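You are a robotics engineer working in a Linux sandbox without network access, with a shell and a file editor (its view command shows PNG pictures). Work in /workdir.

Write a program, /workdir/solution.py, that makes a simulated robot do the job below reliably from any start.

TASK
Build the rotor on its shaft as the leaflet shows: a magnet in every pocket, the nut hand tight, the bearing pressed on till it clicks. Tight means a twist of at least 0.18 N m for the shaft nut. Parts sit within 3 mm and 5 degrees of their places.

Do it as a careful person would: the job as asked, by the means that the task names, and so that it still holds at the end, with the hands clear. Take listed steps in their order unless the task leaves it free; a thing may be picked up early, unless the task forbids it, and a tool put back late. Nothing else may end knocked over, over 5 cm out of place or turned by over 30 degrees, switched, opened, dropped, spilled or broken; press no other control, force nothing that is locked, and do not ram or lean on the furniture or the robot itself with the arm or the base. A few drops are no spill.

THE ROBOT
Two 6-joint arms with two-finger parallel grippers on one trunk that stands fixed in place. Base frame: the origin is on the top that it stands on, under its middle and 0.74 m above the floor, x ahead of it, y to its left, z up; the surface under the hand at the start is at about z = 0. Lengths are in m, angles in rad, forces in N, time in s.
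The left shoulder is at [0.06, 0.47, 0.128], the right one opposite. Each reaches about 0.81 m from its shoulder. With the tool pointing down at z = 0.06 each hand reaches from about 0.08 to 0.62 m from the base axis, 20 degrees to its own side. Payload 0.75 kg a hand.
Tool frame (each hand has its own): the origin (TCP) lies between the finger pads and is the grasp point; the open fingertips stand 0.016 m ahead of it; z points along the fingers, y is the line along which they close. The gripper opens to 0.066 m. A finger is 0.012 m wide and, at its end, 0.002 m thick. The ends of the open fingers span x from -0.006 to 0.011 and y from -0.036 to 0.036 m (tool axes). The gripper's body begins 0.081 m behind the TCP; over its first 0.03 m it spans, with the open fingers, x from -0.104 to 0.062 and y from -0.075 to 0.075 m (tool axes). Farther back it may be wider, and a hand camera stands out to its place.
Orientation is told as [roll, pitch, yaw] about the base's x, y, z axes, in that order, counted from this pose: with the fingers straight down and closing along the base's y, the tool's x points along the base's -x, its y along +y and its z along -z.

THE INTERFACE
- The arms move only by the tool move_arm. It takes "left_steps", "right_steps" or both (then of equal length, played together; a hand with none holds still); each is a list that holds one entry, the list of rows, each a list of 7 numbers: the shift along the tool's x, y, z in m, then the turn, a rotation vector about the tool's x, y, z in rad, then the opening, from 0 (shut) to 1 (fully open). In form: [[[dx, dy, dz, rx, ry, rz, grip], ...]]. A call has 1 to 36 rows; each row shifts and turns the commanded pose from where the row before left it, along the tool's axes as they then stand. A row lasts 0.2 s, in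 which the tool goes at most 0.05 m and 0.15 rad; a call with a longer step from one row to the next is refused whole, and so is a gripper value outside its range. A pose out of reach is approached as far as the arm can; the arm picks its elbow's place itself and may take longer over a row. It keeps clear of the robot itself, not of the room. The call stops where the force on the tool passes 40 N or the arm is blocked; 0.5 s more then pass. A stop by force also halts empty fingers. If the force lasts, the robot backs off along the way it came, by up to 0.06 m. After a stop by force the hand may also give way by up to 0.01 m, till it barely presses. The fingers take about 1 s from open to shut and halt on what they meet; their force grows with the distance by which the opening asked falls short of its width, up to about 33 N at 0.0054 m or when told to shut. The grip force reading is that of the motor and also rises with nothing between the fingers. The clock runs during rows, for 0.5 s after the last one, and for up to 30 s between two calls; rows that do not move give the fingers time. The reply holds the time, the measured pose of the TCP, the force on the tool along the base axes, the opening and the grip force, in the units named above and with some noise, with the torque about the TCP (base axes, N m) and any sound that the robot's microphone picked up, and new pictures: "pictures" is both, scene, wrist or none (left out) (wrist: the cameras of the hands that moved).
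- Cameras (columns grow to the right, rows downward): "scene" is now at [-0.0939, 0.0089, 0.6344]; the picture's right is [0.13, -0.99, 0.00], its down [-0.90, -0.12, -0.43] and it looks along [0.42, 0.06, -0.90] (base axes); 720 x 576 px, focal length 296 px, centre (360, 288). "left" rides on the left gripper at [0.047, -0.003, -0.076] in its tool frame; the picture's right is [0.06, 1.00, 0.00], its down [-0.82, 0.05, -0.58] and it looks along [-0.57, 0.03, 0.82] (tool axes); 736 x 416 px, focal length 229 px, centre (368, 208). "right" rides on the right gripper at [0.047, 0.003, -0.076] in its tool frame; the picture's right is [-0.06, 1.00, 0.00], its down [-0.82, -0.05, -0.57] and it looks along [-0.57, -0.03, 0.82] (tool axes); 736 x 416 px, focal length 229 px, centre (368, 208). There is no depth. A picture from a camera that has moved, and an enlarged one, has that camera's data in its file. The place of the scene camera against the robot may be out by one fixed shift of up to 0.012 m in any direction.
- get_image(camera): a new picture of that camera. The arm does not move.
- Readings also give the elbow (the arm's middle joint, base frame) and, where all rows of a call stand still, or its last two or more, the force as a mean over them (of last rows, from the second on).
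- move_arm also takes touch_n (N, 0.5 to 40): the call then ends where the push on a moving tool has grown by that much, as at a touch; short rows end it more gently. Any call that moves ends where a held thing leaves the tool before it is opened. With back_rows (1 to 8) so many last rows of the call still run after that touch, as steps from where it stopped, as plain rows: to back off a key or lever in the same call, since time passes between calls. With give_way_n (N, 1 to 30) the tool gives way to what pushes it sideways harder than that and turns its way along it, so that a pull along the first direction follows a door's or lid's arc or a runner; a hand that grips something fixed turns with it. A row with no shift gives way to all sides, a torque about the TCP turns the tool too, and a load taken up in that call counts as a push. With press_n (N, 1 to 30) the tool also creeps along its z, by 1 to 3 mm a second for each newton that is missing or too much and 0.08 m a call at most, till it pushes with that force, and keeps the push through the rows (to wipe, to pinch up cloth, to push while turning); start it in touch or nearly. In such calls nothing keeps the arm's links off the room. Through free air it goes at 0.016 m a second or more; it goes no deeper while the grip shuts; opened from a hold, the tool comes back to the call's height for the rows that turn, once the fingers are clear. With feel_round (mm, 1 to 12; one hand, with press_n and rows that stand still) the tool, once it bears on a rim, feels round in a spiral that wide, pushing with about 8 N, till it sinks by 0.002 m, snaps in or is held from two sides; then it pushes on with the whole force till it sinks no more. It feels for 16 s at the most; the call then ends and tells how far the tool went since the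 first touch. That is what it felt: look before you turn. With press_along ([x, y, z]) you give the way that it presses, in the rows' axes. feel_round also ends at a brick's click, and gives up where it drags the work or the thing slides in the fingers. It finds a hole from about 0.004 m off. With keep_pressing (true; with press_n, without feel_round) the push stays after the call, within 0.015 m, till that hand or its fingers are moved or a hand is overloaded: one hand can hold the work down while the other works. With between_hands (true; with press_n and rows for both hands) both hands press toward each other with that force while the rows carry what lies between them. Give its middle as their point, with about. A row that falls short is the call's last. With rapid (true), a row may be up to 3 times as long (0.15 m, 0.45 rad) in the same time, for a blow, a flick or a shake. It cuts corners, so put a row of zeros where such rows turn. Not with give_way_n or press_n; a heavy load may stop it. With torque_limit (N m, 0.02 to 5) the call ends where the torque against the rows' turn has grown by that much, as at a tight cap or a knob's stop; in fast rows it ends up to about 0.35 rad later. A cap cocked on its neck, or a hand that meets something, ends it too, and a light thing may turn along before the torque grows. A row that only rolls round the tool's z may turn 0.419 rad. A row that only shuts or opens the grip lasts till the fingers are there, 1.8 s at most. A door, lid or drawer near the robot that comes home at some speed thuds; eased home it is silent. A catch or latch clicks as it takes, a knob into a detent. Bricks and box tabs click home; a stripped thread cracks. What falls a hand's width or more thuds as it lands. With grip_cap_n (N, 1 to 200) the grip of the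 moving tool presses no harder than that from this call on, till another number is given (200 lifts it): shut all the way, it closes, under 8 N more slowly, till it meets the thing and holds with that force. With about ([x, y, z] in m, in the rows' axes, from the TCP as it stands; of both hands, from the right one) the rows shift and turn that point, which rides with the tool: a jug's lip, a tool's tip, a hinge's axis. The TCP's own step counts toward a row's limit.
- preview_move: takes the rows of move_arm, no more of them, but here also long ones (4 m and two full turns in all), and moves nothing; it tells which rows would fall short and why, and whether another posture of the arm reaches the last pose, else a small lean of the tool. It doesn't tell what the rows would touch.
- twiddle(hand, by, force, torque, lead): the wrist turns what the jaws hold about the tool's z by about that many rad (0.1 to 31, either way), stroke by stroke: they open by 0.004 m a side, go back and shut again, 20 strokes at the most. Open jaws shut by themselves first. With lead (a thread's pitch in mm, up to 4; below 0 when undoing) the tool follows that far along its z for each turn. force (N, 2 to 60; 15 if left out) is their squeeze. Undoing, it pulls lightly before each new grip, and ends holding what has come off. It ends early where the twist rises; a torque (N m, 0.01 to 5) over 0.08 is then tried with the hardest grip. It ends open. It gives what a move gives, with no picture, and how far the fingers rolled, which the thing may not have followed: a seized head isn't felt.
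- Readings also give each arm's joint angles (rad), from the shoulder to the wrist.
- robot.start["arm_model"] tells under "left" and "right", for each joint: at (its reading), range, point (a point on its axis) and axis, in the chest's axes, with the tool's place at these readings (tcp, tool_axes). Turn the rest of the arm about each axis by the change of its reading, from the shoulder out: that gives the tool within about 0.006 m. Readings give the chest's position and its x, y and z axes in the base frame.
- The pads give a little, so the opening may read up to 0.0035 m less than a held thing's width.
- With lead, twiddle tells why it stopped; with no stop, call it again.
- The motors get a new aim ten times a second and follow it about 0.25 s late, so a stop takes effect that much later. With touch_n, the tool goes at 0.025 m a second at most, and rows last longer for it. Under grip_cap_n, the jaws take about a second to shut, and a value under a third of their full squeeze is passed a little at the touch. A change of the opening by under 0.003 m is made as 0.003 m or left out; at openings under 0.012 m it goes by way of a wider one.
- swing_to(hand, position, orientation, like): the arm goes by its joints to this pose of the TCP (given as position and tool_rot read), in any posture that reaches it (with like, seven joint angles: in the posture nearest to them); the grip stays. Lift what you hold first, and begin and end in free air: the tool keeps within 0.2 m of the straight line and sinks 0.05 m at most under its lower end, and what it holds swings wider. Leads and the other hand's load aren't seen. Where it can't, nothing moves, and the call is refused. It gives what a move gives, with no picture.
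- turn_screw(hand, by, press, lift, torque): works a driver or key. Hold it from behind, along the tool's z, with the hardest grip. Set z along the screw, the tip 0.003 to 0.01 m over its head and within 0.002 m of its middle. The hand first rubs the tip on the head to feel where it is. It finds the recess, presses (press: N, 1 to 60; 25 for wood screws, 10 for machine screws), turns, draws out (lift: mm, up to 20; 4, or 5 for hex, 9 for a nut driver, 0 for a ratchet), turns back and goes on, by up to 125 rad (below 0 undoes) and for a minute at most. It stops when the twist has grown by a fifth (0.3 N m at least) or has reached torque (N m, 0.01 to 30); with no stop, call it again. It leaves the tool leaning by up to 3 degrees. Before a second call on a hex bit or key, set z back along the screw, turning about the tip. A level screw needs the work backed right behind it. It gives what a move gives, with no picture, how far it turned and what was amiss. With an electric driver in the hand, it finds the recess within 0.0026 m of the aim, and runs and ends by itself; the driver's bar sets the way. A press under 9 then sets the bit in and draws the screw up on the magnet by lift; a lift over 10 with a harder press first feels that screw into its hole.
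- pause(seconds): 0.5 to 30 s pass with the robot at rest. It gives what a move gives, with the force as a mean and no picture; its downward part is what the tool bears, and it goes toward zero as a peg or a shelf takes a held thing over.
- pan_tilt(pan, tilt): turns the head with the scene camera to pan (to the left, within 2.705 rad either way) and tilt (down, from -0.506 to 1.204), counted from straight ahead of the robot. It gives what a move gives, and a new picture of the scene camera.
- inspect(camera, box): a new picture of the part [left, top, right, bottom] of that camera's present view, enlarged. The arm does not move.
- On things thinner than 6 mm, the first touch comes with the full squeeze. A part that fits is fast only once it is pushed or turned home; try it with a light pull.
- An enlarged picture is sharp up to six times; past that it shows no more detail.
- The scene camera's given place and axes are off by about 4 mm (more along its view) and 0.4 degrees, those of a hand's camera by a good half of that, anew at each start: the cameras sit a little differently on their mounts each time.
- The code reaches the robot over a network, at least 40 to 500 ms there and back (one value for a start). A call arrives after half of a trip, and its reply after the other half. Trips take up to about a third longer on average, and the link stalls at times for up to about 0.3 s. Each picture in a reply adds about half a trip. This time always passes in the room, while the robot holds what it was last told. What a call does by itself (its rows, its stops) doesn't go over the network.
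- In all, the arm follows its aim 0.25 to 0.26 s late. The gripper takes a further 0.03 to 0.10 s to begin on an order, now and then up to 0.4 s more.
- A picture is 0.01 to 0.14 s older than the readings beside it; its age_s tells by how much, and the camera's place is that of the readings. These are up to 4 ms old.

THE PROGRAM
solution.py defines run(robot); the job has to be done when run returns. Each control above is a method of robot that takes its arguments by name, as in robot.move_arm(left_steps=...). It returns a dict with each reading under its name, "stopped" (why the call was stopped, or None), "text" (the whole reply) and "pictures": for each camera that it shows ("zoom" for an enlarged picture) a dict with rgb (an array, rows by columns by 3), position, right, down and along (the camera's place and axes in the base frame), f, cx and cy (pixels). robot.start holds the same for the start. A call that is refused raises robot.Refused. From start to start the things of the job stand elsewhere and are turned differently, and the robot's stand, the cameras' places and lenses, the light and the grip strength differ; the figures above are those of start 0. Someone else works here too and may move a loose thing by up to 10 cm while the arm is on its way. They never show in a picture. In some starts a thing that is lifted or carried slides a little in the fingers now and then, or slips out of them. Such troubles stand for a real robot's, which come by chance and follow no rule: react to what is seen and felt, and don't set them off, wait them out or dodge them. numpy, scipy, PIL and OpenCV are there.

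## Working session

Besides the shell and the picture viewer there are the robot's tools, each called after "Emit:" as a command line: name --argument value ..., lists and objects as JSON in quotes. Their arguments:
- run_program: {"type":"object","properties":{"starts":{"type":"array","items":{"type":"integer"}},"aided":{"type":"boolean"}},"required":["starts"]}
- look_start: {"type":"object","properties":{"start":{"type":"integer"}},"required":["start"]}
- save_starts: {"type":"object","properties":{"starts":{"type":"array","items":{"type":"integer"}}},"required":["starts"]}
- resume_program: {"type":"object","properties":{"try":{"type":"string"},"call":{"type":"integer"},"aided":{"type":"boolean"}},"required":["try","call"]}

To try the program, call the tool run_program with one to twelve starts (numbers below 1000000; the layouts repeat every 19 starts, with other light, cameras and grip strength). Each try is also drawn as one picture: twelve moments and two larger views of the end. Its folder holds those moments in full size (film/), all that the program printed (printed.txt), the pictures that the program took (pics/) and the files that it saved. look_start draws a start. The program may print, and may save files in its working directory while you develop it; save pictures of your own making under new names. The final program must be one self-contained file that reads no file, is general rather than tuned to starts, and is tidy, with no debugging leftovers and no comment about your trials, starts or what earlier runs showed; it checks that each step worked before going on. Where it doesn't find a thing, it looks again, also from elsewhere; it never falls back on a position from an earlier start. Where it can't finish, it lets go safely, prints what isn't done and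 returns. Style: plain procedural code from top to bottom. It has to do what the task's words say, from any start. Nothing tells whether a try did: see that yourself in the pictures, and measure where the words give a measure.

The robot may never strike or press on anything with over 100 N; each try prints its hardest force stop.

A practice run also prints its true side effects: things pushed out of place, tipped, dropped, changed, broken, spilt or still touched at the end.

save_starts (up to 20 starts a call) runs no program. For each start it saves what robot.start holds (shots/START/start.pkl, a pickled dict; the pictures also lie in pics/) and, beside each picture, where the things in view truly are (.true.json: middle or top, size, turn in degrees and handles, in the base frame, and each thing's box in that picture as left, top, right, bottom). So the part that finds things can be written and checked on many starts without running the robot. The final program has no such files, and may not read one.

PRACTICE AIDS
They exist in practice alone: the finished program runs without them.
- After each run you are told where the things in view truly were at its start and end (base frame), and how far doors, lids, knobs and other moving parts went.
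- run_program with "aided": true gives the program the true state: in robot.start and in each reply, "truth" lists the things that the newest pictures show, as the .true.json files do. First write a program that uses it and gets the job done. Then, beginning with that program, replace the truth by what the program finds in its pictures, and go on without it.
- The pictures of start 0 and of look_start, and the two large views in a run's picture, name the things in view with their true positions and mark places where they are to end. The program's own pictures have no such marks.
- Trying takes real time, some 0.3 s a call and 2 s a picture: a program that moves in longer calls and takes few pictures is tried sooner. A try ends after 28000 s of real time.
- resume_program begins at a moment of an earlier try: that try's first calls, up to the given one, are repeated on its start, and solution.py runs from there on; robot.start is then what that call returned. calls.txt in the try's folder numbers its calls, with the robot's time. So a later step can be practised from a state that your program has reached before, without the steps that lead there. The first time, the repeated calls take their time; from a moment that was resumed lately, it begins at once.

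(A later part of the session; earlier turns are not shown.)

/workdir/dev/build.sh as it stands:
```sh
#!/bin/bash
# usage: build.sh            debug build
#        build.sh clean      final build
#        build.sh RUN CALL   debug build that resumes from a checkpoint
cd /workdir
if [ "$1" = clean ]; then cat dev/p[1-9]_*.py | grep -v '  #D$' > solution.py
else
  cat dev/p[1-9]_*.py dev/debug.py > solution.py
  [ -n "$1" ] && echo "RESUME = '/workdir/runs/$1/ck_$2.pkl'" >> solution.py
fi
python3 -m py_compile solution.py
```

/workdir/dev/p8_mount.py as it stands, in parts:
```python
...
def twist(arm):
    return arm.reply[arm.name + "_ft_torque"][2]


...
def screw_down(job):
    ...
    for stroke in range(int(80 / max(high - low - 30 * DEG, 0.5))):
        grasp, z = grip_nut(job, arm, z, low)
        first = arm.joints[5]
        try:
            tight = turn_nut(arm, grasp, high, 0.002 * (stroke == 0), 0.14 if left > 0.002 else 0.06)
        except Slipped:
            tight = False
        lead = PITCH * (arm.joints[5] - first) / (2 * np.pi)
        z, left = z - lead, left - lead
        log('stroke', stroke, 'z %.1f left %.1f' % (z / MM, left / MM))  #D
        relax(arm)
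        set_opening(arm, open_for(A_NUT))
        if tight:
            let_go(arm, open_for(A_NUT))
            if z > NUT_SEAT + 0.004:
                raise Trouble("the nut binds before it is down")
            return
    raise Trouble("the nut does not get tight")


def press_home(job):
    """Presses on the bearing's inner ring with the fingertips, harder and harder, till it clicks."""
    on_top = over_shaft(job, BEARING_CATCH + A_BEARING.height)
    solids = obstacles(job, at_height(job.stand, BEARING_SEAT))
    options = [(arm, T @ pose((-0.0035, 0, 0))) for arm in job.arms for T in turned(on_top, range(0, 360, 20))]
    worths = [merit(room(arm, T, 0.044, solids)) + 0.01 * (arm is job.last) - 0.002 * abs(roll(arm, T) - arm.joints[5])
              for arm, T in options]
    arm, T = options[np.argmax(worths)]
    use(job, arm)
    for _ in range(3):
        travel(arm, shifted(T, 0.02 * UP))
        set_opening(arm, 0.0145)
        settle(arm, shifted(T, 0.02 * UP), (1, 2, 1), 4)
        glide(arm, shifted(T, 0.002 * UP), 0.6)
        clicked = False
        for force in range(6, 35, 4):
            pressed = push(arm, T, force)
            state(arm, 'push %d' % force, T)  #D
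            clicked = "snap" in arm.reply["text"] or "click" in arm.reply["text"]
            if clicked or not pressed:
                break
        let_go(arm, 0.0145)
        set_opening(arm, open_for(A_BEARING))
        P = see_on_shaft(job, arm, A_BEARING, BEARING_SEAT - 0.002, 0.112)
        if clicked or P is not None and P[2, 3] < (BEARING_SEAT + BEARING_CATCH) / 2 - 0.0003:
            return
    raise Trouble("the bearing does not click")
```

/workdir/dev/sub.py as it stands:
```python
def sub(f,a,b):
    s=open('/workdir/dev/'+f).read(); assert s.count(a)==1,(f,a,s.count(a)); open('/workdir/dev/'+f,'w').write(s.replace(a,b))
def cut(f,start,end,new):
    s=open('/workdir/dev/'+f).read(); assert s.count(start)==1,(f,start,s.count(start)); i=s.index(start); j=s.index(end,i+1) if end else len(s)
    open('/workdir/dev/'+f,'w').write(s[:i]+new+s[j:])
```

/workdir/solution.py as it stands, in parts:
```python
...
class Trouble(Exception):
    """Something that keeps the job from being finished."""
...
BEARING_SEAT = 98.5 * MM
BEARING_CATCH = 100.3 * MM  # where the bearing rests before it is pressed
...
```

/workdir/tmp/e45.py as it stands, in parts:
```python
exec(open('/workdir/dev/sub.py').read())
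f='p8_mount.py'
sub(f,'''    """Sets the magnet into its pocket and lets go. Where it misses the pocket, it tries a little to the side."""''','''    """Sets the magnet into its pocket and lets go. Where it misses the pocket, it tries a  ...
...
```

```bash
cd /workdir; for s in 118 120 117; do echo == $s; grep -E 'DROPPED|RECOVERED|fetch|put at|SLIPPED|FAILED|>>|TROUBLE' runs/041_start$s/log.txt | cut -c1-170; done; echo == 107;  grep -E 'DROPPED|RECOVERED|fetch|put at|SLIPPED|FAILED|look_for|>>|TROUBLE' runs/041_start107/log.txt | cut -c1-170 | head -24
```

```text
== 118
[ 56    92s] DROPPED [  94.01 -224.35   90.8 ]
[ 86   148s] fetch right 0.039 [  71.8 -328.3   19.8   74.7  140. ] 17.1 True [  0.    0.    0.  164.7   0.2]
[104   190s] put at [188.4  51.2  25.7 164.6 139.9] [ 200.    48.     0.  -105.3    0.2]
[122   229s] RECOVERED [ 200.2   49.7    0.  -105.5    0. ] TRUE [203  61  16] -15.0 136.1 66
[139   257s]    >> move_arm ['heard: thud']
[142   261s] DROPPED [104.08 -93.57 173.3 ]
[166   297s] fetch left -0.002 [ 76.3 -89.6  20.3   0.  180. ] 39.9 False [   0.     0.     0.  -148.8   37.1]
[186   338s] put at [  35.  -121.6   18.5 -152.2  179.8] [  29.6 -118.8    7.4    1.2   37.1]
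[210   392s] fetch right 0.043 [  34.7 -123.2   14.6    0.   180. ] 39.9 True [0.  0.  0.  0.1 4.6]
[229   426s] put at [  35.3 -122.    17.5 -108.8  179.6] [  31.7 -119.9    1.1    0.1    4.6]
[241   449s] RECOVERED [  31.9 -120.     1.1    0.2    0. ] TRUE [  38 -110    5] -1.0 tilt 180 187.89999999999998 99
[262   482s]    >> move_arm ['heard: thud']
[265   486s] DROPPED [188.49  28.75 170.99]
[293   530s] fetch left 0.024 [156.5  69.1  36.9   0.  180. ] 44.4 False [   0.     0.     0.  -111.4   89.6]
[311   560s] put at [224.7  91.4  30.4 163.  179.8] [208.2  93.6  27.    8.6  89.6]
[333   608s] fetch left 0.037 [217.6  95.4  36.5   8.9 133. ] 66.0 True [   0.     0.     0.  -171.1  180. ]
[352   647s] put at [ 38.5 117.5  15.3 -20.8 136.2] [ 32.  120.   32.  158.9 180. ]
[364   704s] RECOVERED [ 32.2 120.2   0.  159.    0. ] TRUE [ 41 130  16] -5.0 tilt 180 218.09999999999997 99
[390   744s] DROPPED [ 141.65 -303.47  121.05]
[409   771s] fetch right 0.055 [ 138.1 -301.9   38.6    0.   180. ] 17.1 True [   0.     0.     0.  -175.4    0.9]
[427   807s] put at [ 246.8 -120.8   18.2   54.9  179.9] [ 247.8 -120.2    0.1  -55.4    0.9]
[440   845s] RECOVERED [ 248.7 -118.8    0.1  -55.6    0. ] TRUE [ 257 -107   16] 35.0 100.5 50
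[460   881s]    >> move_arm ['heard: thud']
[463   885s] DROPPED [133.72  55.3  173.19]
[481   907s] RECOVERED [157.5  33.3  -0.5   0.    0. ] TRUE [166  44   3] -37.0 22.59999999999991 18
[503   946s]    >> move_arm ['heard: thud']
[506   950s] DROPPED [ 157.96 -166.07  173.86]
[524   972s] RECOVERED [ 132.4 -142.2   -0.7  -60.     0. ] TRUE [ 141 -132    5] -141.0 22.0 18
== 120
[ 54    86s]    >> move_arm ['heard: thud']
[ 57    89s] DROPPED [212.01 -88.6  151.73]
[ 86   136s] fetch right 0.034 [ 243.7 -185.5   26.7  178.2  140. ] 29.0 True [  0.   0.   0. 178. 180.]
[107   182s] put at [136.1 -87.6  32.1 116.5 128.1] [128. -72.  32. 118. 180.]
[123   216s] RECOVERED [130.1 -69.5   0.  117.5   0. ] TRUE [138 -79  16] 27.0 126.9 66
[144   252s]    >> move_arm ['heard: thud']
[147   256s] DROPPED [197.68  51.31 174.07]
[165   279s] fetch left -0.006 [199.4  51.7  24.8   0.  180. ] 39.9 False [ 0.   0.   0.  -6.2  2.8]
[186   312s] put at [125.3  74.   17.7 -45.6 179.8] [127.8  72.1   0.7 113.8   2.8]
[198   342s] RECOVERED [128.5  70.9   0.7 113.7   0. ] TRUE [133  62   5] 54.0 85.80000000000001 51
[222   376s] DROPPED [338.13 302.08  95.07]
[241   401s] RECOVERED [327.3 271.   -1.2   0.    0. ] TRUE [330 262  16] 83.0 24.69999999999999 19
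[269   442s] DROPPED [ 211.63 -179.12  115.24]
[298   484s] fetch right 0.011 [ 248.3 -181.8   31.     0.   180. ] 24.2 False [   0.     0.     0.  -149.9   89.6]
[318   519s] put at [  76.8  -91.1   14.5 -142.3  179.8] [  88.7 -109.4    2.9  120.1   89.6]
[358   601s] fetch right 0.047 [  89.1 -103.3   20.4  122.8  133. ] 29.1 True [  0.    0.    0.  -58.4   0. ]
[378   641s] put at [143.9  12.3  26.5 124.  138.7] [152.   -0.    0.  -58.4   0. ]
[391   670s] RECOVERED [151.8  -0.3   0.  -58.5   0. ] TRUE [151   1   3] -147.0 tilt 90 228.10000000000002 122
[410   702s]    >> move_arm ['heard: thud']
[413   706s] DROPPED [214.63 284.35 121.77]
[432   728s] fetch left 0.055 [212.6 290.6  27.1   0.  180. ] 66.0 True [  0.    0.    0.  -89.9   1.7]
[452   765s] put at [ 60.4 122.5   5.8  28.9 154.8] [  56.   119.9    0.8 -149.9    1.7]
[460   784s] RECOVERED [  57.5  119.8    0.9 -149.7    0. ] TRUE [ 63 108   3] -97.0 78.10000000000002 47
[481   817s] DROPPED [ 79.48 -10.09  85.  ]
[501   848s] fetch right 0.036 [ 84.5 -14.1  17.  160.  133. ] 43.9 True [ 0.   0.   0.  -0.   0.4]
[519   887s] put at [  85.6 -102.9   19.1  129.   132.4] [ 80.  -96.    0.1 -30.    0.4]
[531   913s] RECOVERED [ 80.  -94.7   0.3 -30.4   0. ] TRUE [  86 -101    5] 24.0 96.0 50
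== 117
[ 51    85s]    >> move_arm ['heard: thud']
[ 54    89s] DROPPED [ 166.1  -186.21  174.44]
[ 92   159s] fetch right 0.025 [ 109.9 -245.    17.1    0.   180. ] 44.0 False [ 0.   0.   0.  47.  89.6]
[111   197s] put at [ 82.9 -99.1  14.3 156.5 179.4] [  68.  -106.6    3.3 -133.    89.6]
[133   244s] fetch right 0.033 [  75.8 -101.1   17.1   40.9  133. ] 29.7 True [   0.     0.     0.  -130.5  179.7]
[156   295s] put at [  69.  -105.3   23.7 -141.6  135.8] [ 80.1 -96.1  32.   49.5 179.7]
[167   326s] RECOVERED [ 80.6 -94.4   0.1  32.1   0. ] TRUE [ 89 -88  16] -50.0 tilt 180 237.10000000000002 113
[187   358s]    >> move_arm ['heard: thud']
[190   362s] DROPPED [ 338.84 -253.54  173.83]
[208   388s] RECOVERED [ 337.5 -253.1   -0.2   17.6    0. ] TRUE [ 342 -249    5] -163.0 25.5 18
[229   423s]    >> move_arm ['heard: thud']
[232   427s] DROPPED [211.18  47.29 175.02]
[250   453s] fetch left 0.049 [206.8  85.1  28.4  71.4 140. ] 66.0 True [ 0.   0.   0.  80.2  4.9]
[273   500s] put at [318.9 -18.6  19.3 100.6 153.8] [321.3 -23.7   2.3 110.2   4.9]
[286   529s] RECOVERED [321.6 -24.9   2.1 110.7   0. ] TRUE [325 -22  16] 5.0 101.40000000000003 54
[308   561s]    >> move_arm ['heard: thud']
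[311   565s] DROPPED [134.   -42.48 175.43]
[339   614s] fetch left -0.002 [116.6   9.3  15.3   0.  180. ] 24.3 False [  0.    0.    0.  -31.1  88.3]
[362   657s] put at [ 77.6  91.3  14.6 105.8 179.7] [  87.5  110.1    3.  -121.1   88.3]
[384   710s] fetch left 0.039 [  86.4  105.5   20.7 -118.1  133. ] 29.2 True [   0.     0.     0.  -116.1    0.1]
[403   749s] put at [ 91.5 103.1  25.7  31.1 139.5] [80.  96.   0.  33.9  0.1]
[415   781s] RECOVERED [79.3 94.6  0.  34.2  0. ] TRUE [83 98 16] 122.0 215.9000000000001 104
[433   810s]    >> move_arm ['heard: thud']
[436   814s] DROPPED [190.26 115.01 177.44]
[454   837s] RECOVERED [228.6  96.5   0.   -0.    0. ] TRUE [234 100   3] -45.0 22.600000000000023 18
[465   857s] DROPPED [313.15  53.62  -0.44]
[494   900s] fetch left 0.041 [360.6  56.5  14.3 159.9 140. ] 43.9 True [  0.    0.    0.  179.9   0.2]
[513   939s] put at [300.   58.7  15.8  69.5 140. ] [296.   48.    0.1  89.9   0.2]
[527   977s] RECOVERED [297.1  46.5   0.2  90.5   0. ] TRUE [301  50   5] -132.0 120.30000000000007 62
== 107
[ 50    78s]    >> move_arm ['heard: thud']
[ 53    82s] DROPPED [  82.99 -110.03  174.82]
[ 71   106s] look_for magnet [  82.99 -110.03    0.  ] 0.025 0.28 [ 102.3 -110.4   10.2 -150.9   65.1] [  88. -109.   17.] TRUE [  72 -140   20] -90.0
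[ 81   128s] look_for magnet [76.85 -8.33  0.  ] 0.025 0.44 [  77.   -14.2    9.2 -165.8    8.4] [ 78. -12.  25.] TRUE [71 -8 21] -78.0 tilt 90
[ 91   157s] look_for magnet [  95.42 -237.61    0.  ] 0.025 0.08 [  97.4 -258.3    0.4  106.6   29.9] [ 104. -263.   14.] TRUE [ 128 -240   20] -90.0
[101   179s] look_for magnet [  78.01 -138.8     0.  ] 0.025 0.25 [ 101.1 -112.    10.7 -155.9   84.8] [  85. -113.   12.] TRUE [  72 -140   20] -90.0
[111   201s] look_for magnet [ 134.01 -138.66    0.  ] 0.025 0.28 [ 107.3 -113.6   16.5  149.9   75.7] [ 123. -115.   20.] TRUE [ 128 -140   20] -90.0
[121   224s] look_for magnet [  78.14 -188.8     0.  ] 0.025 0.10 [  61.6 -215.6    5.   158.6   31.5] [  57. -208.   19.] TRUE [  72 -190   20] -90.0
[131   247s] look_for magnet [ 134.14 -188.66    0.  ] 0.025 0.08 [ 158.8 -219.1    2.9  167.9   59.8] [ 151. -208.   11.] TRUE [ 128 -190   20] -90.0
[141   273s] look_for magnet [  78.26 -238.8     0.  ] 0.025 0.28 [ 104.7 -264.2   16.7  -32.4   68.2] [  90. -262.   23.] TRUE [ 128 -240   20] -90.0
[151   303s] look_for magnet [ 134.26 -238.66    0.  ] 0.025 0.28 [ 109.3 -266.3   19.3  120.4   52.5] [ 121. -262.   29.] TRUE [ 128 -240   20] -90.0
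[161   329s] look_for magnet [ 245.44 -241.69    0.  ] 0.025 0.12 [ 265.8 -238.1    2.6  177.1   16.9] [ 261. -239.   18.] TRUE [ 128 -240   20] -90.0
[161   329s] fetch right -0.034 [ 80.8 -23.1  34.6 103.9 133. ] 15.1 False [   0.     0.     0.  -165.8    8.4]
[171   350s] look_for magnet [ 78.04 -12.11   0.  ] 0.025 0.65 [72.7 10.2 17.5 14.8 90.2] [77. -5. 17.] TRUE [71 -8 21] -78.0 tilt 90
[171   350s] fetch left -0.018 [ 80.2  -4.4  27.7   0.  180. ] 44.1 False [ 0.   0.   0.  14.8 89.8]
[181   372s] look_for magnet [76.82 -5.29  0.  ] 0.025 0.36 [71.  -0.9 -3.1 14.8  2.3] [70. -1. 13.] TRUE [71 -8 21] -78.0 tilt 90
[200   405s] look_for magnet [76.82 -5.29  0.  ] 0.025 0.51 [68.4 -1.3 -2.5 15.  11.8] [72. -0. 13.] TRUE [71 -8 21] -78.0 tilt 90
[210   432s] look_for magnet [  95.23 -237.87    0.  ] 0.025 0.07 [  95.2 -260.1    2.8  105.9   28.5] [ 102. -264.   17.] TRUE [ 128 -240   20] -90.0
[220   452s] look_for magnet [  78.01 -138.8     0.  ] 0.025 0.23 [ 105.4 -110.7   17.9  -63.3   70.7] [  91. -113.   23.] TRUE [  72 -140   20] -90.0
[220   452s] fetch left -0.035 [ 71.6  -0.4  23.5   0.  180. ] 24.2 False [ 0.   0.   0.  15.  11.8]
[230   474s] look_for magnet [71.5  -0.38  0.  ] 0.025 0.42 [70.9  1.8 17.5  6.5 26. ] [75. -4. 32.] TRUE [71 -8 21] -78.0 tilt 90
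[249   509s] look_for magnet [71.5  -0.38  0.  ] 0.025 0.39 [  79.2  -21.8   18.5 -165.9   91.7] [75. -6. 18.] TRUE [71 -8 21] -78.0 tilt 90
[259   535s] look_for magnet [  95.56 -237.63    0.  ] 0.025 0.10 [  65.5 -257.9   10.3   96.3   75.5] [  80. -262.   14.] TRUE [ 128 -240   20] -90.0
[270   566s] look_for magnet [  6.09 113.91   0.  ] 0.025 0.18 [  20.1  120.6    1.  -133.    26.6] [ 16. 126.  15.] TRUE [71 -8 21] -78.0 tilt 90
```

```bash
cd /workdir; cat > tmp/e46.py <<'E'
exec(open('/workdir/dev/sub.py').read())
f='p8_mount.py'
sub(f,'''        z, left = z - lead, left - lead
''','''        z, left, last_twist = z - lead, left - lead, twist(arm)
''')
sub(f,'''                raise Trouble("the nut binds before it is down")
            return
''','''                raise Trouble("the nut binds before it is down")
            print("The nut is tightened with %.2f N m." % last_twist)
            return
''')
sub(f,'''(BEARING_SEAT + BEARING_CATCH) / 2 - 0.0003:
            return
''','''(BEARING_SEAT + BEARING_CATCH) / 2 - 0.0003:
            print("The bearing is home,", "with a click." if clicked else "though no click was heard.")
            return
''')
E
python3 tmp/e46.py; dev/build.sh clean; mkdir -p dev/old/v11; cp dev/p*.py solution.py dev/old/v11/; md5sum solution.py; tail -125 solution.py
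```

```text
01dc5fbc48ec0e8b7e5b14873bd93e56  solution.py
            job.lying[part.name].append(levelled(part, P))
            return
    raise Trouble("the %s cannot be stood up" % part.name)


# ---------------------------------------------------------------- the job


HEAD_POSES = [(0.0, 1.15), (0.35, 1.0), (-0.35, 1.0)]  # pan, tilt
WANTED = [  # what is to be found, how many of it, and how high they lie
    (A_STAND, 1, 0), (A_TRAY, 1, 0), (A_DISC, 2, PEG), (A_STACK, 1, 0), (A_BEARING, 1, 0), (A_NUT, 1, 0)]


def find_things(job):
    """Finds the things on the table, with the head turned another way if some aren't seen.
    Loose parts that are still missing are searched for with the hands' cameras when their turn comes."""
    found = {part.name: [] for part, _, _ in WANTED}
    for job.head in HEAD_POSES:
        job.first_view = job.view = survey(job)
        job.sheets = hide_sheets(job.view)
        for part, count, rest in WANTED:
            found[part.name] = max(find_in_scene(job.view, part, count, rest), found[part.name], key=len)
        if all(len(found[part.name]) == count for part, count, _ in WANTED):
            break
    if not found["stand"] or not found["tray"]:
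        raise Trouble("the shaft's stand or the magnets' tray is not to be seen")
    job.stand, job.tray = (pose(T[:3, 3] * (1, 1, 0), rz(heading(T))) for T in found["stand"] + found["tray"])
    job.lying = dict(found, magnet=[job.tray @ T for T in TRAY_SLOTS])
    job.pegs = [P[:3, 3] * (1, 1, 0) for P in job.lying["disc"]]
    job.homes = loose_solids(job)
    job.built = [apply(job.stand, cylinder(*size)) for size in STAND_SOLIDS]


def prepare(job):
    """Finds the things, calibrates both arms on the stand, and sees where the shaft's key is."""
    find_things(job)
    views = []
    for arm in job.arms[::-1]:
        use(job, arm)
        views += calibrate(arm, job.stand)
    job.stand = face_key(job.stand, views)


def bring(job, part, place):
    """Takes a part of this kind to its place on the stand."""
    seat = job.stand @ place
    astray = None
    for _ in range(12):
        if astray is not None or not job.lying[part.name]:
            recover(job, part, job.stand[:3, 3] if astray is None else astray, seat)
        arm, P, at_once = choose(job, part, seat)
        use(job, arm)
        astray = None
        if not go_over(job, arm, part, P, seat):
            continue
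        try:
            held = take(job, arm, part, P, seat)
            if held is None:
                let_go(arm, open_for(part))
                astray = P[:3, 3]
            elif not at_once or not mount(job, arm, part, held, seat):
                relay(job, arm, part, held)
            elif is_seated(job, arm, part, seat):
                break
            else:
                astray = arm.tool[:3, 3]
        except Slipped:
            astray = arm.tool[:3, 3]
            let_go(arm, open_for(part))
            if norm(astray[:2] - seat[:2, 3]) < 0.02 and is_seated(job, arm, part, seat):
                break
    else:
        raise Trouble("the %s does not get to its place" % part.name)
    job.built.append(apply(seat, part.solid))


STEPS = [("first disc", bring, A_DISC, pose(COLLAR * UP)),
         ("stack", bring, A_STACK, pose(STACK_FOOT * UP)),
         *(("magnet %d" % (k + 1), bring, A_MAGNET, pose(STACK_FOOT * UP) @ T) for k, T in enumerate(POCKETS)),
         ("second disc", bring, A_DISC, pose(STACK_TOP * UP)),
         ("nut", bring, A_NUT, pose(THREAD_START * UP)),
         ("tightening the nut", screw_down),
         ("bearing", bring, A_BEARING, pose(BEARING_CATCH * UP)),
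         ("pressing the bearing", press_home)]


def build(job):
    while job.steps:
        _, action, *details = job.steps[0]
        action(job, *details)
        job.steps.pop(0)
    for arm in job.arms:
        park(arm)


def set_down(job, arm):
    """Lowers what the hand still holds onto a bare place, unless it is on the shaft."""
    on_shaft = norm(arm.tool[:2, 3] - job.stand[:2, 3]) < 0.03 and arm.tool[2, 3] < SHAFT_TIP + TIPS
    for spot in [] if on_shaft else free_spots(job, arm.tool[:3, 3])[:1]:
        T = pose(spot + 0.05 * UP, arm.tool[:3, :3])
        travel(arm, shifted(T, 0.02 * UP))
        touch_down(arm, T, -UP, 0.045)


def withdraw(job, arm):
    """Lets go as gently as may be and takes the hand away."""
    failures = Trouble, Slipped, job.robot.Refused
    if arm.opening == 0 and arm.gap > 0.002:
        with suppress(*failures):
            set_down(job, arm)
    with suppress(*failures):
        let_go(arm, min(arm.gap + 0.012, FULL_GAP))
        park(arm)


def run(robot):
    arms = [make_arm(robot, name) for name in ("left", "right")]
    job = SimpleNamespace(robot=robot, arms=arms, last=None, failed=[], steps=list(STEPS))
    try:
        prepare(job)
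        build(job)
    except (Trouble, Slipped, robot.Refused) as trouble:
        print("Not done:", ", ".join(step[0] for step in job.steps), "-", str(trouble) or "a part has slipped")
        for arm in sorted(arms, key=lambda arm: arm is not job.last):
            withdraw(job, arm)
```

Emit:
run_program --starts '[1000,1001,1002,1003,1004,1005,1006,1007,1008,1009,1010,1011]'

```text
start 1000: the program ran to its end; ended at 1037 s after 684 calls; force stops 0; side effects: none; picture: runs/042_start1000/film.png
truly, at the start (base frame, m): lamination stack middle [0.173, 0.155, 0.016], turned -168.0 degrees; brass end disc middle [0.065, 0.142, 0.017], turned -120.0 degrees; brass end disc middle [0.065, 0.24, 0.017], turned -39.0 degrees; magnet blank middle [0.072, -0.14, 0.02], turned -90.0 degrees; magnet blank middle [0.072, -0.19, 0.02], turned -90.0 degrees; magnet blank middle [0.072, -0.24, 0.02], turned -90.0 degrees; magnet blank middle [0.128, -0.14, 0.02], turned -90.0 degrees; magnet blank middle [0.128, -0.19, 0.02], turned -90.0 degrees; magnet blank middle [0.128, -0.24, 0.02], turned -90.0 degrees; shaft nut middle [0.002, 0.114, 0.005], turned 83.0 degrees; rotor bearing middle [0.241, -0.244, 0.005], turned -166.0 degrees; clipboard middle [0.365, 0.46, 0.009], turned -95.0 degrees; rotor leaflet middle [0.381, 0.015, 0.133], turned -86.0 degrees
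truly, at the end (base frame, m): lamination stack middle [0.1, 0.0, 0.066], turned -92.0 degrees; brass end disc middle [0.1, 0.0, 0.047], turned -92.0 degrees; brass end disc middle [0.1, 0.0, 0.085], turned -92.0 degrees; rotor bearing middle [0.1, 0.0, 0.104], turned -10.0 degrees; clipboard middle [0.365, 0.46, 0.009], turned -95.0 degrees
The nut is tightened with 0.36 N m.
The bearing is home, with a click.

start 1001: the program ran to its end; ended at 749 s after 503 calls; force stops 0; side effects: none; picture: runs/042_start1001/film.png
truly, at the start (base frame, m): lamination stack middle [0.207, 0.055, 0.016], turned 51.0 degrees; brass end disc middle [0.065, 0.092, 0.017], turned -120.0 degrees; brass end disc middle [0.065, 0.188, 0.017], turned -40.0 degrees; magnet blank middle [0.072, -0.19, 0.02], turned -90.0 degrees; magnet blank middle [0.072, -0.24, 0.02], turned -90.0 degrees; magnet blank middle [0.072, -0.29, 0.02], turned -90.0 degrees; magnet blank middle [0.128, -0.19, 0.02], turned -90.0 degrees; magnet blank middle [0.128, -0.24, 0.02], turned -90.0 degrees; magnet blank middle [0.128, -0.29, 0.02], turned -90.0 degrees; shaft nut middle [0.211, -0.283, 0.005], turned -143.0 degrees; rotor bearing middle [0.228, -0.351, 0.005], turned -149.0 degrees; clipboard middle [0.365, 0.41, 0.009], turned -95.0 degrees
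truly, at the end (base frame, m): lamination stack middle [0.1, -0.05, 0.066], turned -90.0 degrees; brass end disc middle [0.065, 0.092, 0.017], turned -120.0 degrees; brass end disc middle [0.1, -0.05, 0.047], turned -90.0 degrees; magnet blank middle [0.235, -0.055, 0.016], turned 0.0 degrees; magnet blank middle [0.072, -0.24, 0.02], turned -90.0 degrees; magnet blank middle [0.072, -0.29, 0.02], turned -90.0 degrees; magnet blank middle [0.128, -0.19, 0.02], turned -90.0 degrees; magnet blank middle [0.128, -0.24, 0.02], turned -90.0 degrees; magnet blank middle [0.128, -0.29, 0.02], turned -90.0 degrees; shaft nut middle [0.211, -0.283, 0.005], turned -143.0 degrees; rotor bearing middle [0.228, -0.351, 0.005], turned -149.0 degrees; clipboard middle [0.365, 0.41, 0.009], turned -95.0 degrees
Not done: magnet 1, magnet 2, magnet 3, magnet 4, magnet 5, magnet 6, second disc, nut, tightening the nut, bearing, pressing the bearing - the magnet does not get to its place

start 1002: the program ran to its end; ended at 1047 s after 577 calls; force stops 0; side effects: none; picture: runs/042_start1002/film.png
truly, at the start (base frame, m): lamination stack middle [0.274, 0.128, 0.016], turned -19.0 degrees; brass end disc middle [0.165, 0.092, 0.017], turned -120.0 degrees; brass end disc middle [0.165, 0.188, 0.017], turned -40.0 degrees; magnet blank middle [0.172, -0.19, 0.02], turned -90.0 degrees; magnet blank middle [0.172, -0.24, 0.02], turned -90.0 degrees; magnet blank middle [0.172, -0.29, 0.02], turned -90.0 degrees; magnet blank middle [0.228, -0.19, 0.02], turned -90.0 degrees; magnet blank middle [0.228, -0.24, 0.02], turned -90.0 degrees; magnet blank middle [0.228, -0.29, 0.02], turned -90.0 degrees; shaft nut middle [0.14, 0.022, 0.005], turned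 -144.0 degrees; rotor bearing middle [0.335, -0.379, 0.005], turned -127.0 degrees; clipboard middle [0.465, 0.41, 0.009], turned -95.0 degrees; rotor leaflet middle [0.452, -0.073, 0.133], turned -95.0 degrees
truly, at the end (base frame, m): lamination stack middle [0.2, -0.05, 0.066], turned -91.0 degrees; brass end disc middle [0.2, -0.05, 0.085], turned -90.0 degrees; brass end disc middle [0.2, -0.05, 0.047], turned -91.0 degrees; rotor bearing middle [0.2, -0.05, 0.104], turned 93.0 degrees; clipboard middle [0.465, 0.41, 0.009], turned -95.0 degrees; rotor leaflet middle [0.452, -0.073, 0.133], turned -95.0 degrees
The nut is tightened with 0.33 N m.
The bearing is home, with a click.

start 1003: the program ran to its end; ended at 975 s after 583 calls; force stops 0; side effects: none; picture: runs/042_start1003/film.png
truly, at the start (base frame, m): lamination stack middle [0.357, 0.018, 0.016], turned 147.0 degrees; brass end disc middle [0.215, 0.142, 0.017], turned -120.0 degrees; brass end disc middle [0.215, 0.238, 0.017], turned -40.0 degrees; magnet blank middle [0.222, -0.14, 0.02], turned -90.0 degrees; magnet blank middle [0.222, -0.19, 0.02], turned -90.0 degrees; magnet blank middle [0.222, -0.24, 0.02], turned -90.0 degrees; magnet blank middle [0.278, -0.14, 0.02], turned -90.0 degrees; magnet blank middle [0.278, -0.19, 0.02], turned -90.0 degrees; magnet blank middle [0.278, -0.24, 0.02], turned -90.0 degrees; shaft nut middle [0.368, -0.286, 0.005], turned 49.0 degrees; rotor bearing middle [0.119, -0.108, 0.005], turned 40.0 degrees; rotor leaflet middle [0.535, 0.067, 0.133], turned -95.0 degrees
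truly, at the end (base frame, m): lamination stack middle [0.25, 0.0, 0.066], turned -93.0 degrees; brass end disc middle [0.25, 0.0, 0.085], turned -90.0 degrees; brass end disc middle [0.25, 0.0, 0.047], turned -93.0 degrees; shaft nut middle [0.25, 0.0, 0.092], turned 28.0 degrees; rotor bearing middle [0.25, 0.0, 0.104], turned -8.0 degrees; clipboard middle [0.515, 0.46, 0.009], turned -95.0 degrees
The nut is tightened with 0.38 N m.
The bearing is home, with a click.

start 1004: the program ran to its end; ended at 901 s after 570 calls; force stops 0; side effects: none; picture: runs/042_start1004/film.png
truly, at the start (base frame, m): lamination stack middle [0.018, 0.264, 0.016], turned 97.0 degrees; brass end disc middle [0.114, 0.144, 0.017], turned -116.0 degrees; brass end disc middle [0.115, 0.238, 0.017], turned -40.0 degrees; magnet blank middle [0.122, -0.14, 0.02], turned -90.0 degrees; magnet blank middle [0.122, -0.19, 0.02], turned -90.0 degrees; magnet blank middle [0.122, -0.24, 0.02], turned -90.0 degrees; magnet blank middle [0.178, -0.14, 0.02], turned -90.0 degrees; magnet blank middle [0.178, -0.19, 0.02], turned -90.0 degrees; magnet blank middle [0.178, -0.24, 0.02], turned -90.0 degrees; shaft nut middle [0.206, 0.066, 0.005], turned 176.0 degrees; rotor bearing middle [0.247, -0.266, 0.005], turned 11.0 degrees; clipboard middle [0.415, 0.46, 0.009], turned -95.0 degrees; rotor leaflet middle [0.458, 0.04, 0.133], turned -103.0 degrees
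truly, at the end (base frame, m): lamination stack middle [0.15, 0.0, 0.066], turned -91.0 degrees; brass end disc middle [0.15, 0.0, 0.047], turned -92.0 degrees; brass end disc middle [0.15, 0.0, 0.085], turned -92.0 degrees; shaft nut middle [0.15, 0.0, 0.092], turned 30.0 degrees; rotor bearing middle [0.15, 0.0, 0.104], turned 71.0 degrees; clipboard middle [0.415, 0.46, 0.009], turned -95.0 degrees
The nut is tightened with 0.33 N m.
The bearing is home, with a click.

start 1005: the program ran to its end; ended at 1034 s after 611 calls; force stops 1, the hardest at 40 N; side effects: none; picture: runs/042_start1005/film.png
truly, at the start (base frame, m): lamination stack middle [0.284, 0.265, 0.016], turned 147.0 degrees; brass end disc middle [0.165, 0.142, 0.017], turned -120.0 degrees; brass end disc middle [0.165, 0.238, 0.017], turned -40.0 degrees; magnet blank middle [0.172, -0.14, 0.02], turned -90.0 degrees; magnet blank middle [0.172, -0.19, 0.02], turned -90.0 degrees; magnet blank middle [0.172, -0.24, 0.02], turned -90.0 degrees; magnet blank middle [0.228, -0.14, 0.02], turned -90.0 degrees; magnet blank middle [0.228, -0.19, 0.02], turned -90.0 degrees; magnet blank middle [0.228, -0.24, 0.02], turned -90.0 degrees; shaft nut middle [0.272, 0.032, 0.005], turned 125.0 degrees; rotor bearing middle [0.019, -0.109, 0.005], turned -141.0 degrees; rotor leaflet middle [0.449, -0.125, 0.133], turned -97.0 degrees
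truly, at the end (base frame, m): lamination stack middle [0.2, 0.0, 0.066], turned -91.0 degrees; brass end disc middle [0.2, 0.0, 0.047], turned -90.0 degrees; brass end disc middle [0.2, 0.0, 0.085], turned -89.0 degrees; shaft nut middle [0.2, 0.0, 0.092], turned 47.0 degrees; rotor bearing middle [0.2, 0.0, 0.104], turned 59.0 degrees; clipboard middle [0.465, 0.46, 0.009], turned -95.0 degrees; rotor leaflet middle [0.449, -0.125, 0.133], turned -97.0 degrees
The nut is tightened with 0.33 N m.
The bearing is home, with a click.

start 1006: the program ran to its end; ended at 1072 s after 565 calls; force stops 0; side effects: none; picture: runs/042_start1006/film.png
truly, at the start (base frame, m): lamination stack middle [0.262, 0.049, 0.016], turned 82.0 degrees; brass end disc middle [0.117, 0.142, 0.017], turned -106.0 degrees; brass end disc middle [0.115, 0.238, 0.017], turned -40.0 degrees; magnet blank middle [0.122, -0.14, 0.02], turned -90.0 degrees; magnet blank middle [0.122, -0.19, 0.02], turned -90.0 degrees; magnet blank middle [0.122, -0.24, 0.02], turned -90.0 degrees; magnet blank middle [0.178, -0.14, 0.02], turned -90.0 degrees; magnet blank middle [0.178, -0.19, 0.02], turned -90.0 degrees; magnet blank middle [0.178, -0.24, 0.02], turned -90.0 degrees; shaft nut middle [-0.024, -0.243, 0.005], turned -52.0 degrees; rotor bearing middle [0.277, -0.251, 0.005], turned 83.0 degrees; clipboard middle [0.415, 0.46, 0.009], turned -95.0 degrees; rotor leaflet middle [0.472, 0.019, 0.133], turned -100.0 degrees
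truly, at the end (base frame, m): lamination stack middle [0.15, 0.0, 0.066], turned -90.0 degrees; brass end disc middle [0.15, 0.0, 0.085], turned -93.0 degrees; brass end disc middle [0.15, 0.0, 0.047], turned -90.0 degrees; rotor bearing middle [0.15, 0.0, 0.104], turned 33.0 degrees; clipboard middle [0.415, 0.46, 0.009], turned -95.0 degrees
The nut is tightened with 0.33 N m.
The bearing is home, with a click.

start 1007: the program ran to its end; ended at 860 s after 543 calls; force stops 0; side effects: none; picture: runs/042_start1007/film.png
truly, at the start (base frame, m): lamination stack middle [0.351, 0.041, 0.016], turned 68.0 degrees; brass end disc middle [0.215, 0.142, 0.017], turned -120.0 degrees; brass end disc middle [0.215, 0.238, 0.017], turned -40.0 degrees; magnet blank middle [0.222, -0.14, 0.02], turned -90.0 degrees; magnet blank middle [0.222, -0.19, 0.02], turned -90.0 degrees; magnet blank middle [0.222, -0.24, 0.02], turned -90.0 degrees; magnet blank middle [0.278, -0.14, 0.02], turned -90.0 degrees; magnet blank middle [0.278, -0.19, 0.02], turned -90.0 degrees; magnet blank middle [0.278, -0.24, 0.02], turned -90.0 degrees; shaft nut middle [0.348, -0.096, 0.005], turned 174.0 degrees; rotor bearing middle [0.109, -0.245, 0.005], turned -10.0 degrees; clipboard middle [0.515, 0.46, 0.009], turned -95.0 degrees; rotor leaflet middle [0.521, 0.073, 0.133], turned -95.0 degrees
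truly, at the end (base frame, m): lamination stack middle [0.25, 0.0, 0.066], turned -94.0 degrees; brass end disc middle [0.25, 0.0, 0.047], turned -92.0 degrees; brass end disc middle [0.25, 0.0, 0.085], turned -89.0 degrees; shaft nut middle [0.25, 0.0, 0.092], turned 30.0 degrees; rotor bearing middle [0.25, 0.0, 0.104], turned -80.0 degrees; clipboard middle [0.515, 0.46, 0.009], turned -95.0 degrees
The nut is tightened with 0.40 N m.
The bearing is home, with a click.

start 1008: the program ran to its end; ended at 990 s after 583 calls; force stops 1, the hardest at 40 N; side effects: none; picture: runs/042_start1008/film.png
truly, at the start (base frame, m): lamination stack middle [0.375, -0.094, 0.016], turned 15.0 degrees; brass end disc middle [0.215, 0.142, 0.017], turned -120.0 degrees; brass end disc middle [0.215, 0.238, 0.017], turned -40.0 degrees; magnet blank middle [0.222, -0.14, 0.02], turned -90.0 degrees; magnet blank middle [0.222, -0.19, 0.02], turned -90.0 degrees; magnet blank middle [0.222, -0.24, 0.02], turned -90.0 degrees; magnet blank middle [0.278, -0.14, 0.02], turned -90.0 degrees; magnet blank middle [0.278, -0.19, 0.02], turned -90.0 degrees; magnet blank middle [0.278, -0.24, 0.02], turned -90.0 degrees; shaft nut middle [0.375, 0.137, 0.005], turned -79.0 degrees; rotor bearing middle [0.061, -0.094, 0.005], turned 24.0 degrees; clipboard middle [0.515, 0.46, 0.009], turned -95.0 degrees; rotor leaflet middle [0.525, -0.009, 0.133], turned -88.0 degrees
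truly, at the end (base frame, m): lamination stack middle [0.25, 0.0, 0.066], turned -91.0 degrees; brass end disc middle [0.25, 0.0, 0.085], turned -92.0 degrees; brass end disc middle [0.25, 0.0, 0.047], turned -90.0 degrees; shaft nut middle [0.25, 0.0, 0.092], turned 164.0 degrees; rotor bearing middle [0.25, 0.0, 0.104], turned 114.0 degrees; clipboard middle [0.515, 0.46, 0.009], turned -95.0 degrees
The nut is tightened with 0.35 N m.
The bearing is home, with a click.

start 1009: the program ran to its end; ended at 1258 s after 721 calls; force stops 0; side effects: none; picture: runs/042_start1009/film.png
truly, at the start (base frame, m): lamination stack middle [0.249, 0.264, 0.016], turned 140.0 degrees; brass end disc middle [0.114, 0.24, 0.017], turned -127.0 degrees; brass end disc middle [0.115, 0.338, 0.017], turned -40.0 degrees; magnet blank middle [0.122, -0.04, 0.02], turned -90.0 degrees; magnet blank middle [0.122, -0.09, 0.02], turned -90.0 degrees; magnet blank middle [0.122, -0.14, 0.02], turned -90.0 degrees; magnet blank middle [0.178, -0.04, 0.02], turned -90.0 degrees; magnet blank middle [0.178, -0.09, 0.02], turned -90.0 degrees; magnet blank middle [0.178, -0.14, 0.02], turned -90.0 degrees; shaft nut middle [0.107, -0.213, 0.005], turned -80.0 degrees; rotor bearing middle [0.255, 0.038, 0.005], turned -30.0 degrees; rotor leaflet middle [0.43, 0.022, 0.133], turned -92.0 degrees; clipboard middle [0.415, 0.56, 0.009], turned -95.0 degrees
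truly, at the end (base frame, m): lamination stack middle [0.15, 0.1, 0.066], turned -91.0 degrees; brass end disc middle [0.15, 0.1, 0.047], turned -91.0 degrees; brass end disc middle [0.15, 0.1, 0.085], turned -91.0 degrees; rotor bearing middle [0.15, 0.1, 0.104], turned 171.0 degrees; clipboard middle [0.415, 0.56, 0.009], turned -95.0 degrees
The nut is tightened with 0.39 N m.
The bearing is home, with a click.

start 1010: the program ran to its end; ended at 923 s after 576 calls; force stops 0; side effects: none; picture: runs/042_start1010/film.png
truly, at the start (base frame, m): lamination stack middle [0.286, 0.175, 0.016], turned -36.0 degrees; brass end disc middle [0.165, 0.142, 0.017], turned -120.0 degrees; brass end disc middle [0.167, 0.238, 0.017], turned -44.0 degrees; magnet blank middle [0.172, -0.14, 0.02], turned -90.0 degrees; magnet blank middle [0.172, -0.19, 0.02], turned -90.0 degrees; magnet blank middle [0.172, -0.24, 0.02], turned -90.0 degrees; magnet blank middle [0.228, -0.14, 0.02], turned -90.0 degrees; magnet blank middle [0.228, -0.19, 0.02], turned -90.0 degrees; magnet blank middle [0.228, -0.24, 0.02], turned -90.0 degrees; shaft nut middle [0.36, -0.293, 0.005], turned -162.0 degrees; rotor bearing middle [0.319, 0.057, 0.005], turned -38.0 degrees; rotor leaflet middle [0.513, -0.037, 0.133], turned -87.0 degrees
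truly, at the end (base frame, m): lamination stack middle [0.2, 0.0, 0.066], turned -94.0 degrees; brass end disc middle [0.2, 0.0, 0.085], turned -92.0 degrees; brass end disc middle [0.2, 0.0, 0.047], turned -94.0 degrees; rotor bearing middle [0.2, 0.0, 0.104], turned -108.0 degrees; clipboard middle [0.465, 0.46, 0.009], turned -95.0 degrees
The nut is tightened with 0.37 N m.
The bearing is home, with a click.

start 1011: the program ran to its end; ended at 993 s after 570 calls; force stops 0; side effects: none; picture: runs/042_start1011/film.png
truly, at the start (base frame, m): lamination stack middle [0.266, 0.173, 0.016], turned -23.0 degrees; brass end disc middle [0.115, 0.092, 0.017], turned -120.0 degrees; brass end disc middle [0.114, 0.186, 0.017], turned -31.0 degrees; magnet blank middle [0.122, -0.19, 0.02], turned -90.0 degrees; magnet blank middle [0.122, -0.24, 0.02], turned -90.0 degrees; magnet blank middle [0.122, -0.29, 0.02], turned -90.0 degrees; magnet blank middle [0.178, -0.19, 0.02], turned -90.0 degrees; magnet blank middle [0.178, -0.24, 0.02], turned -90.0 degrees; magnet blank middle [0.178, -0.29, 0.02], turned -90.0 degrees; shaft nut middle [0.005, -0.171, 0.005], turned 32.0 degrees; rotor bearing middle [0.21, -0.387, 0.005], turned -22.0 degrees; clipboard middle [0.415, 0.41, 0.009], turned -95.0 degrees; rotor leaflet middle [0.406, -0.131, 0.133], turned -82.0 degrees
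truly, at the end (base frame, m): lamination stack middle [0.15, -0.05, 0.066], turned -91.0 degrees; brass end disc middle [0.15, -0.05, 0.085], turned -92.0 degrees; brass end disc middle [0.15, -0.05, 0.047], turned -92.0 degrees; rotor bearing middle [0.15, -0.05, 0.104], turned 38.0 degrees; clipboard middle [0.415, 0.41, 0.009], turned -95.0 degrees; rotor leaflet middle [0.406, -0.131, 0.133], turned -82.0 degrees
The nut is tightened with 0.34 N m.
The bearing is home, with a click.
```

```bash
cd /workdir; dev/build.sh
```

```text
(no output)
```

Emit:
run_program --starts '[1001]' --aided true

```text
start 1001: the program ran to its end; ended at 722 s after 496 calls; force stops 0; side effects: none; picture: runs/043_start1001/film.png
truly, at the start (base frame, m): lamination stack middle [0.207, 0.055, 0.016], turned 51.0 degrees; brass end disc middle [0.065, 0.092, 0.017], turned -120.0 degrees; brass end disc middle [0.065, 0.188, 0.017], turned -40.0 degrees; magnet blank middle [0.072, -0.19, 0.02], turned -90.0 degrees; magnet blank middle [0.072, -0.24, 0.02], turned -90.0 degrees; magnet blank middle [0.072, -0.29, 0.02], turned -90.0 degrees; magnet blank middle [0.128, -0.19, 0.02], turned -90.0 degrees; magnet blank middle [0.128, -0.24, 0.02], turned -90.0 degrees; magnet blank middle [0.128, -0.29, 0.02], turned -90.0 degrees; shaft nut middle [0.211, -0.283, 0.005], turned -143.0 degrees; rotor bearing middle [0.228, -0.351, 0.005], turned -149.0 degrees; clipboard middle [0.365, 0.41, 0.009], turned -95.0 degrees
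truly, at the end (base frame, m): lamination stack middle [0.1, -0.05, 0.066], turned -90.0 degrees; brass end disc middle [0.065, 0.092, 0.017], turned -120.0 degrees; brass end disc middle [0.1, -0.05, 0.047], turned -90.0 degrees; magnet blank middle [0.235, -0.055, 0.016], turned 0.0 degrees; magnet blank middle [0.072, -0.24, 0.02], turned -90.0 degrees; magnet blank middle [0.072, -0.29, 0.02], turned -90.0 degrees; magnet blank middle [0.128, -0.19, 0.02], turned -90.0 degrees; magnet blank middle [0.128, -0.24, 0.02], turned -90.0 degrees; magnet blank middle [0.128, -0.29, 0.02], turned -90.0 degrees; shaft nut middle [0.211, -0.283, 0.005], turned -143.0 degrees; rotor bearing middle [0.228, -0.351, 0.005], turned -149.0 degrees; clipboard middle [0.365, 0.41, 0.009], turned -95.0 degrees
Not done: magnet 1, magnet 2, magnet 3, magnet 4, magnet 5, magnet 6, second disc, nut, tightening the nut, bearing, pressing the bearing - the magnet does not get to its place
```

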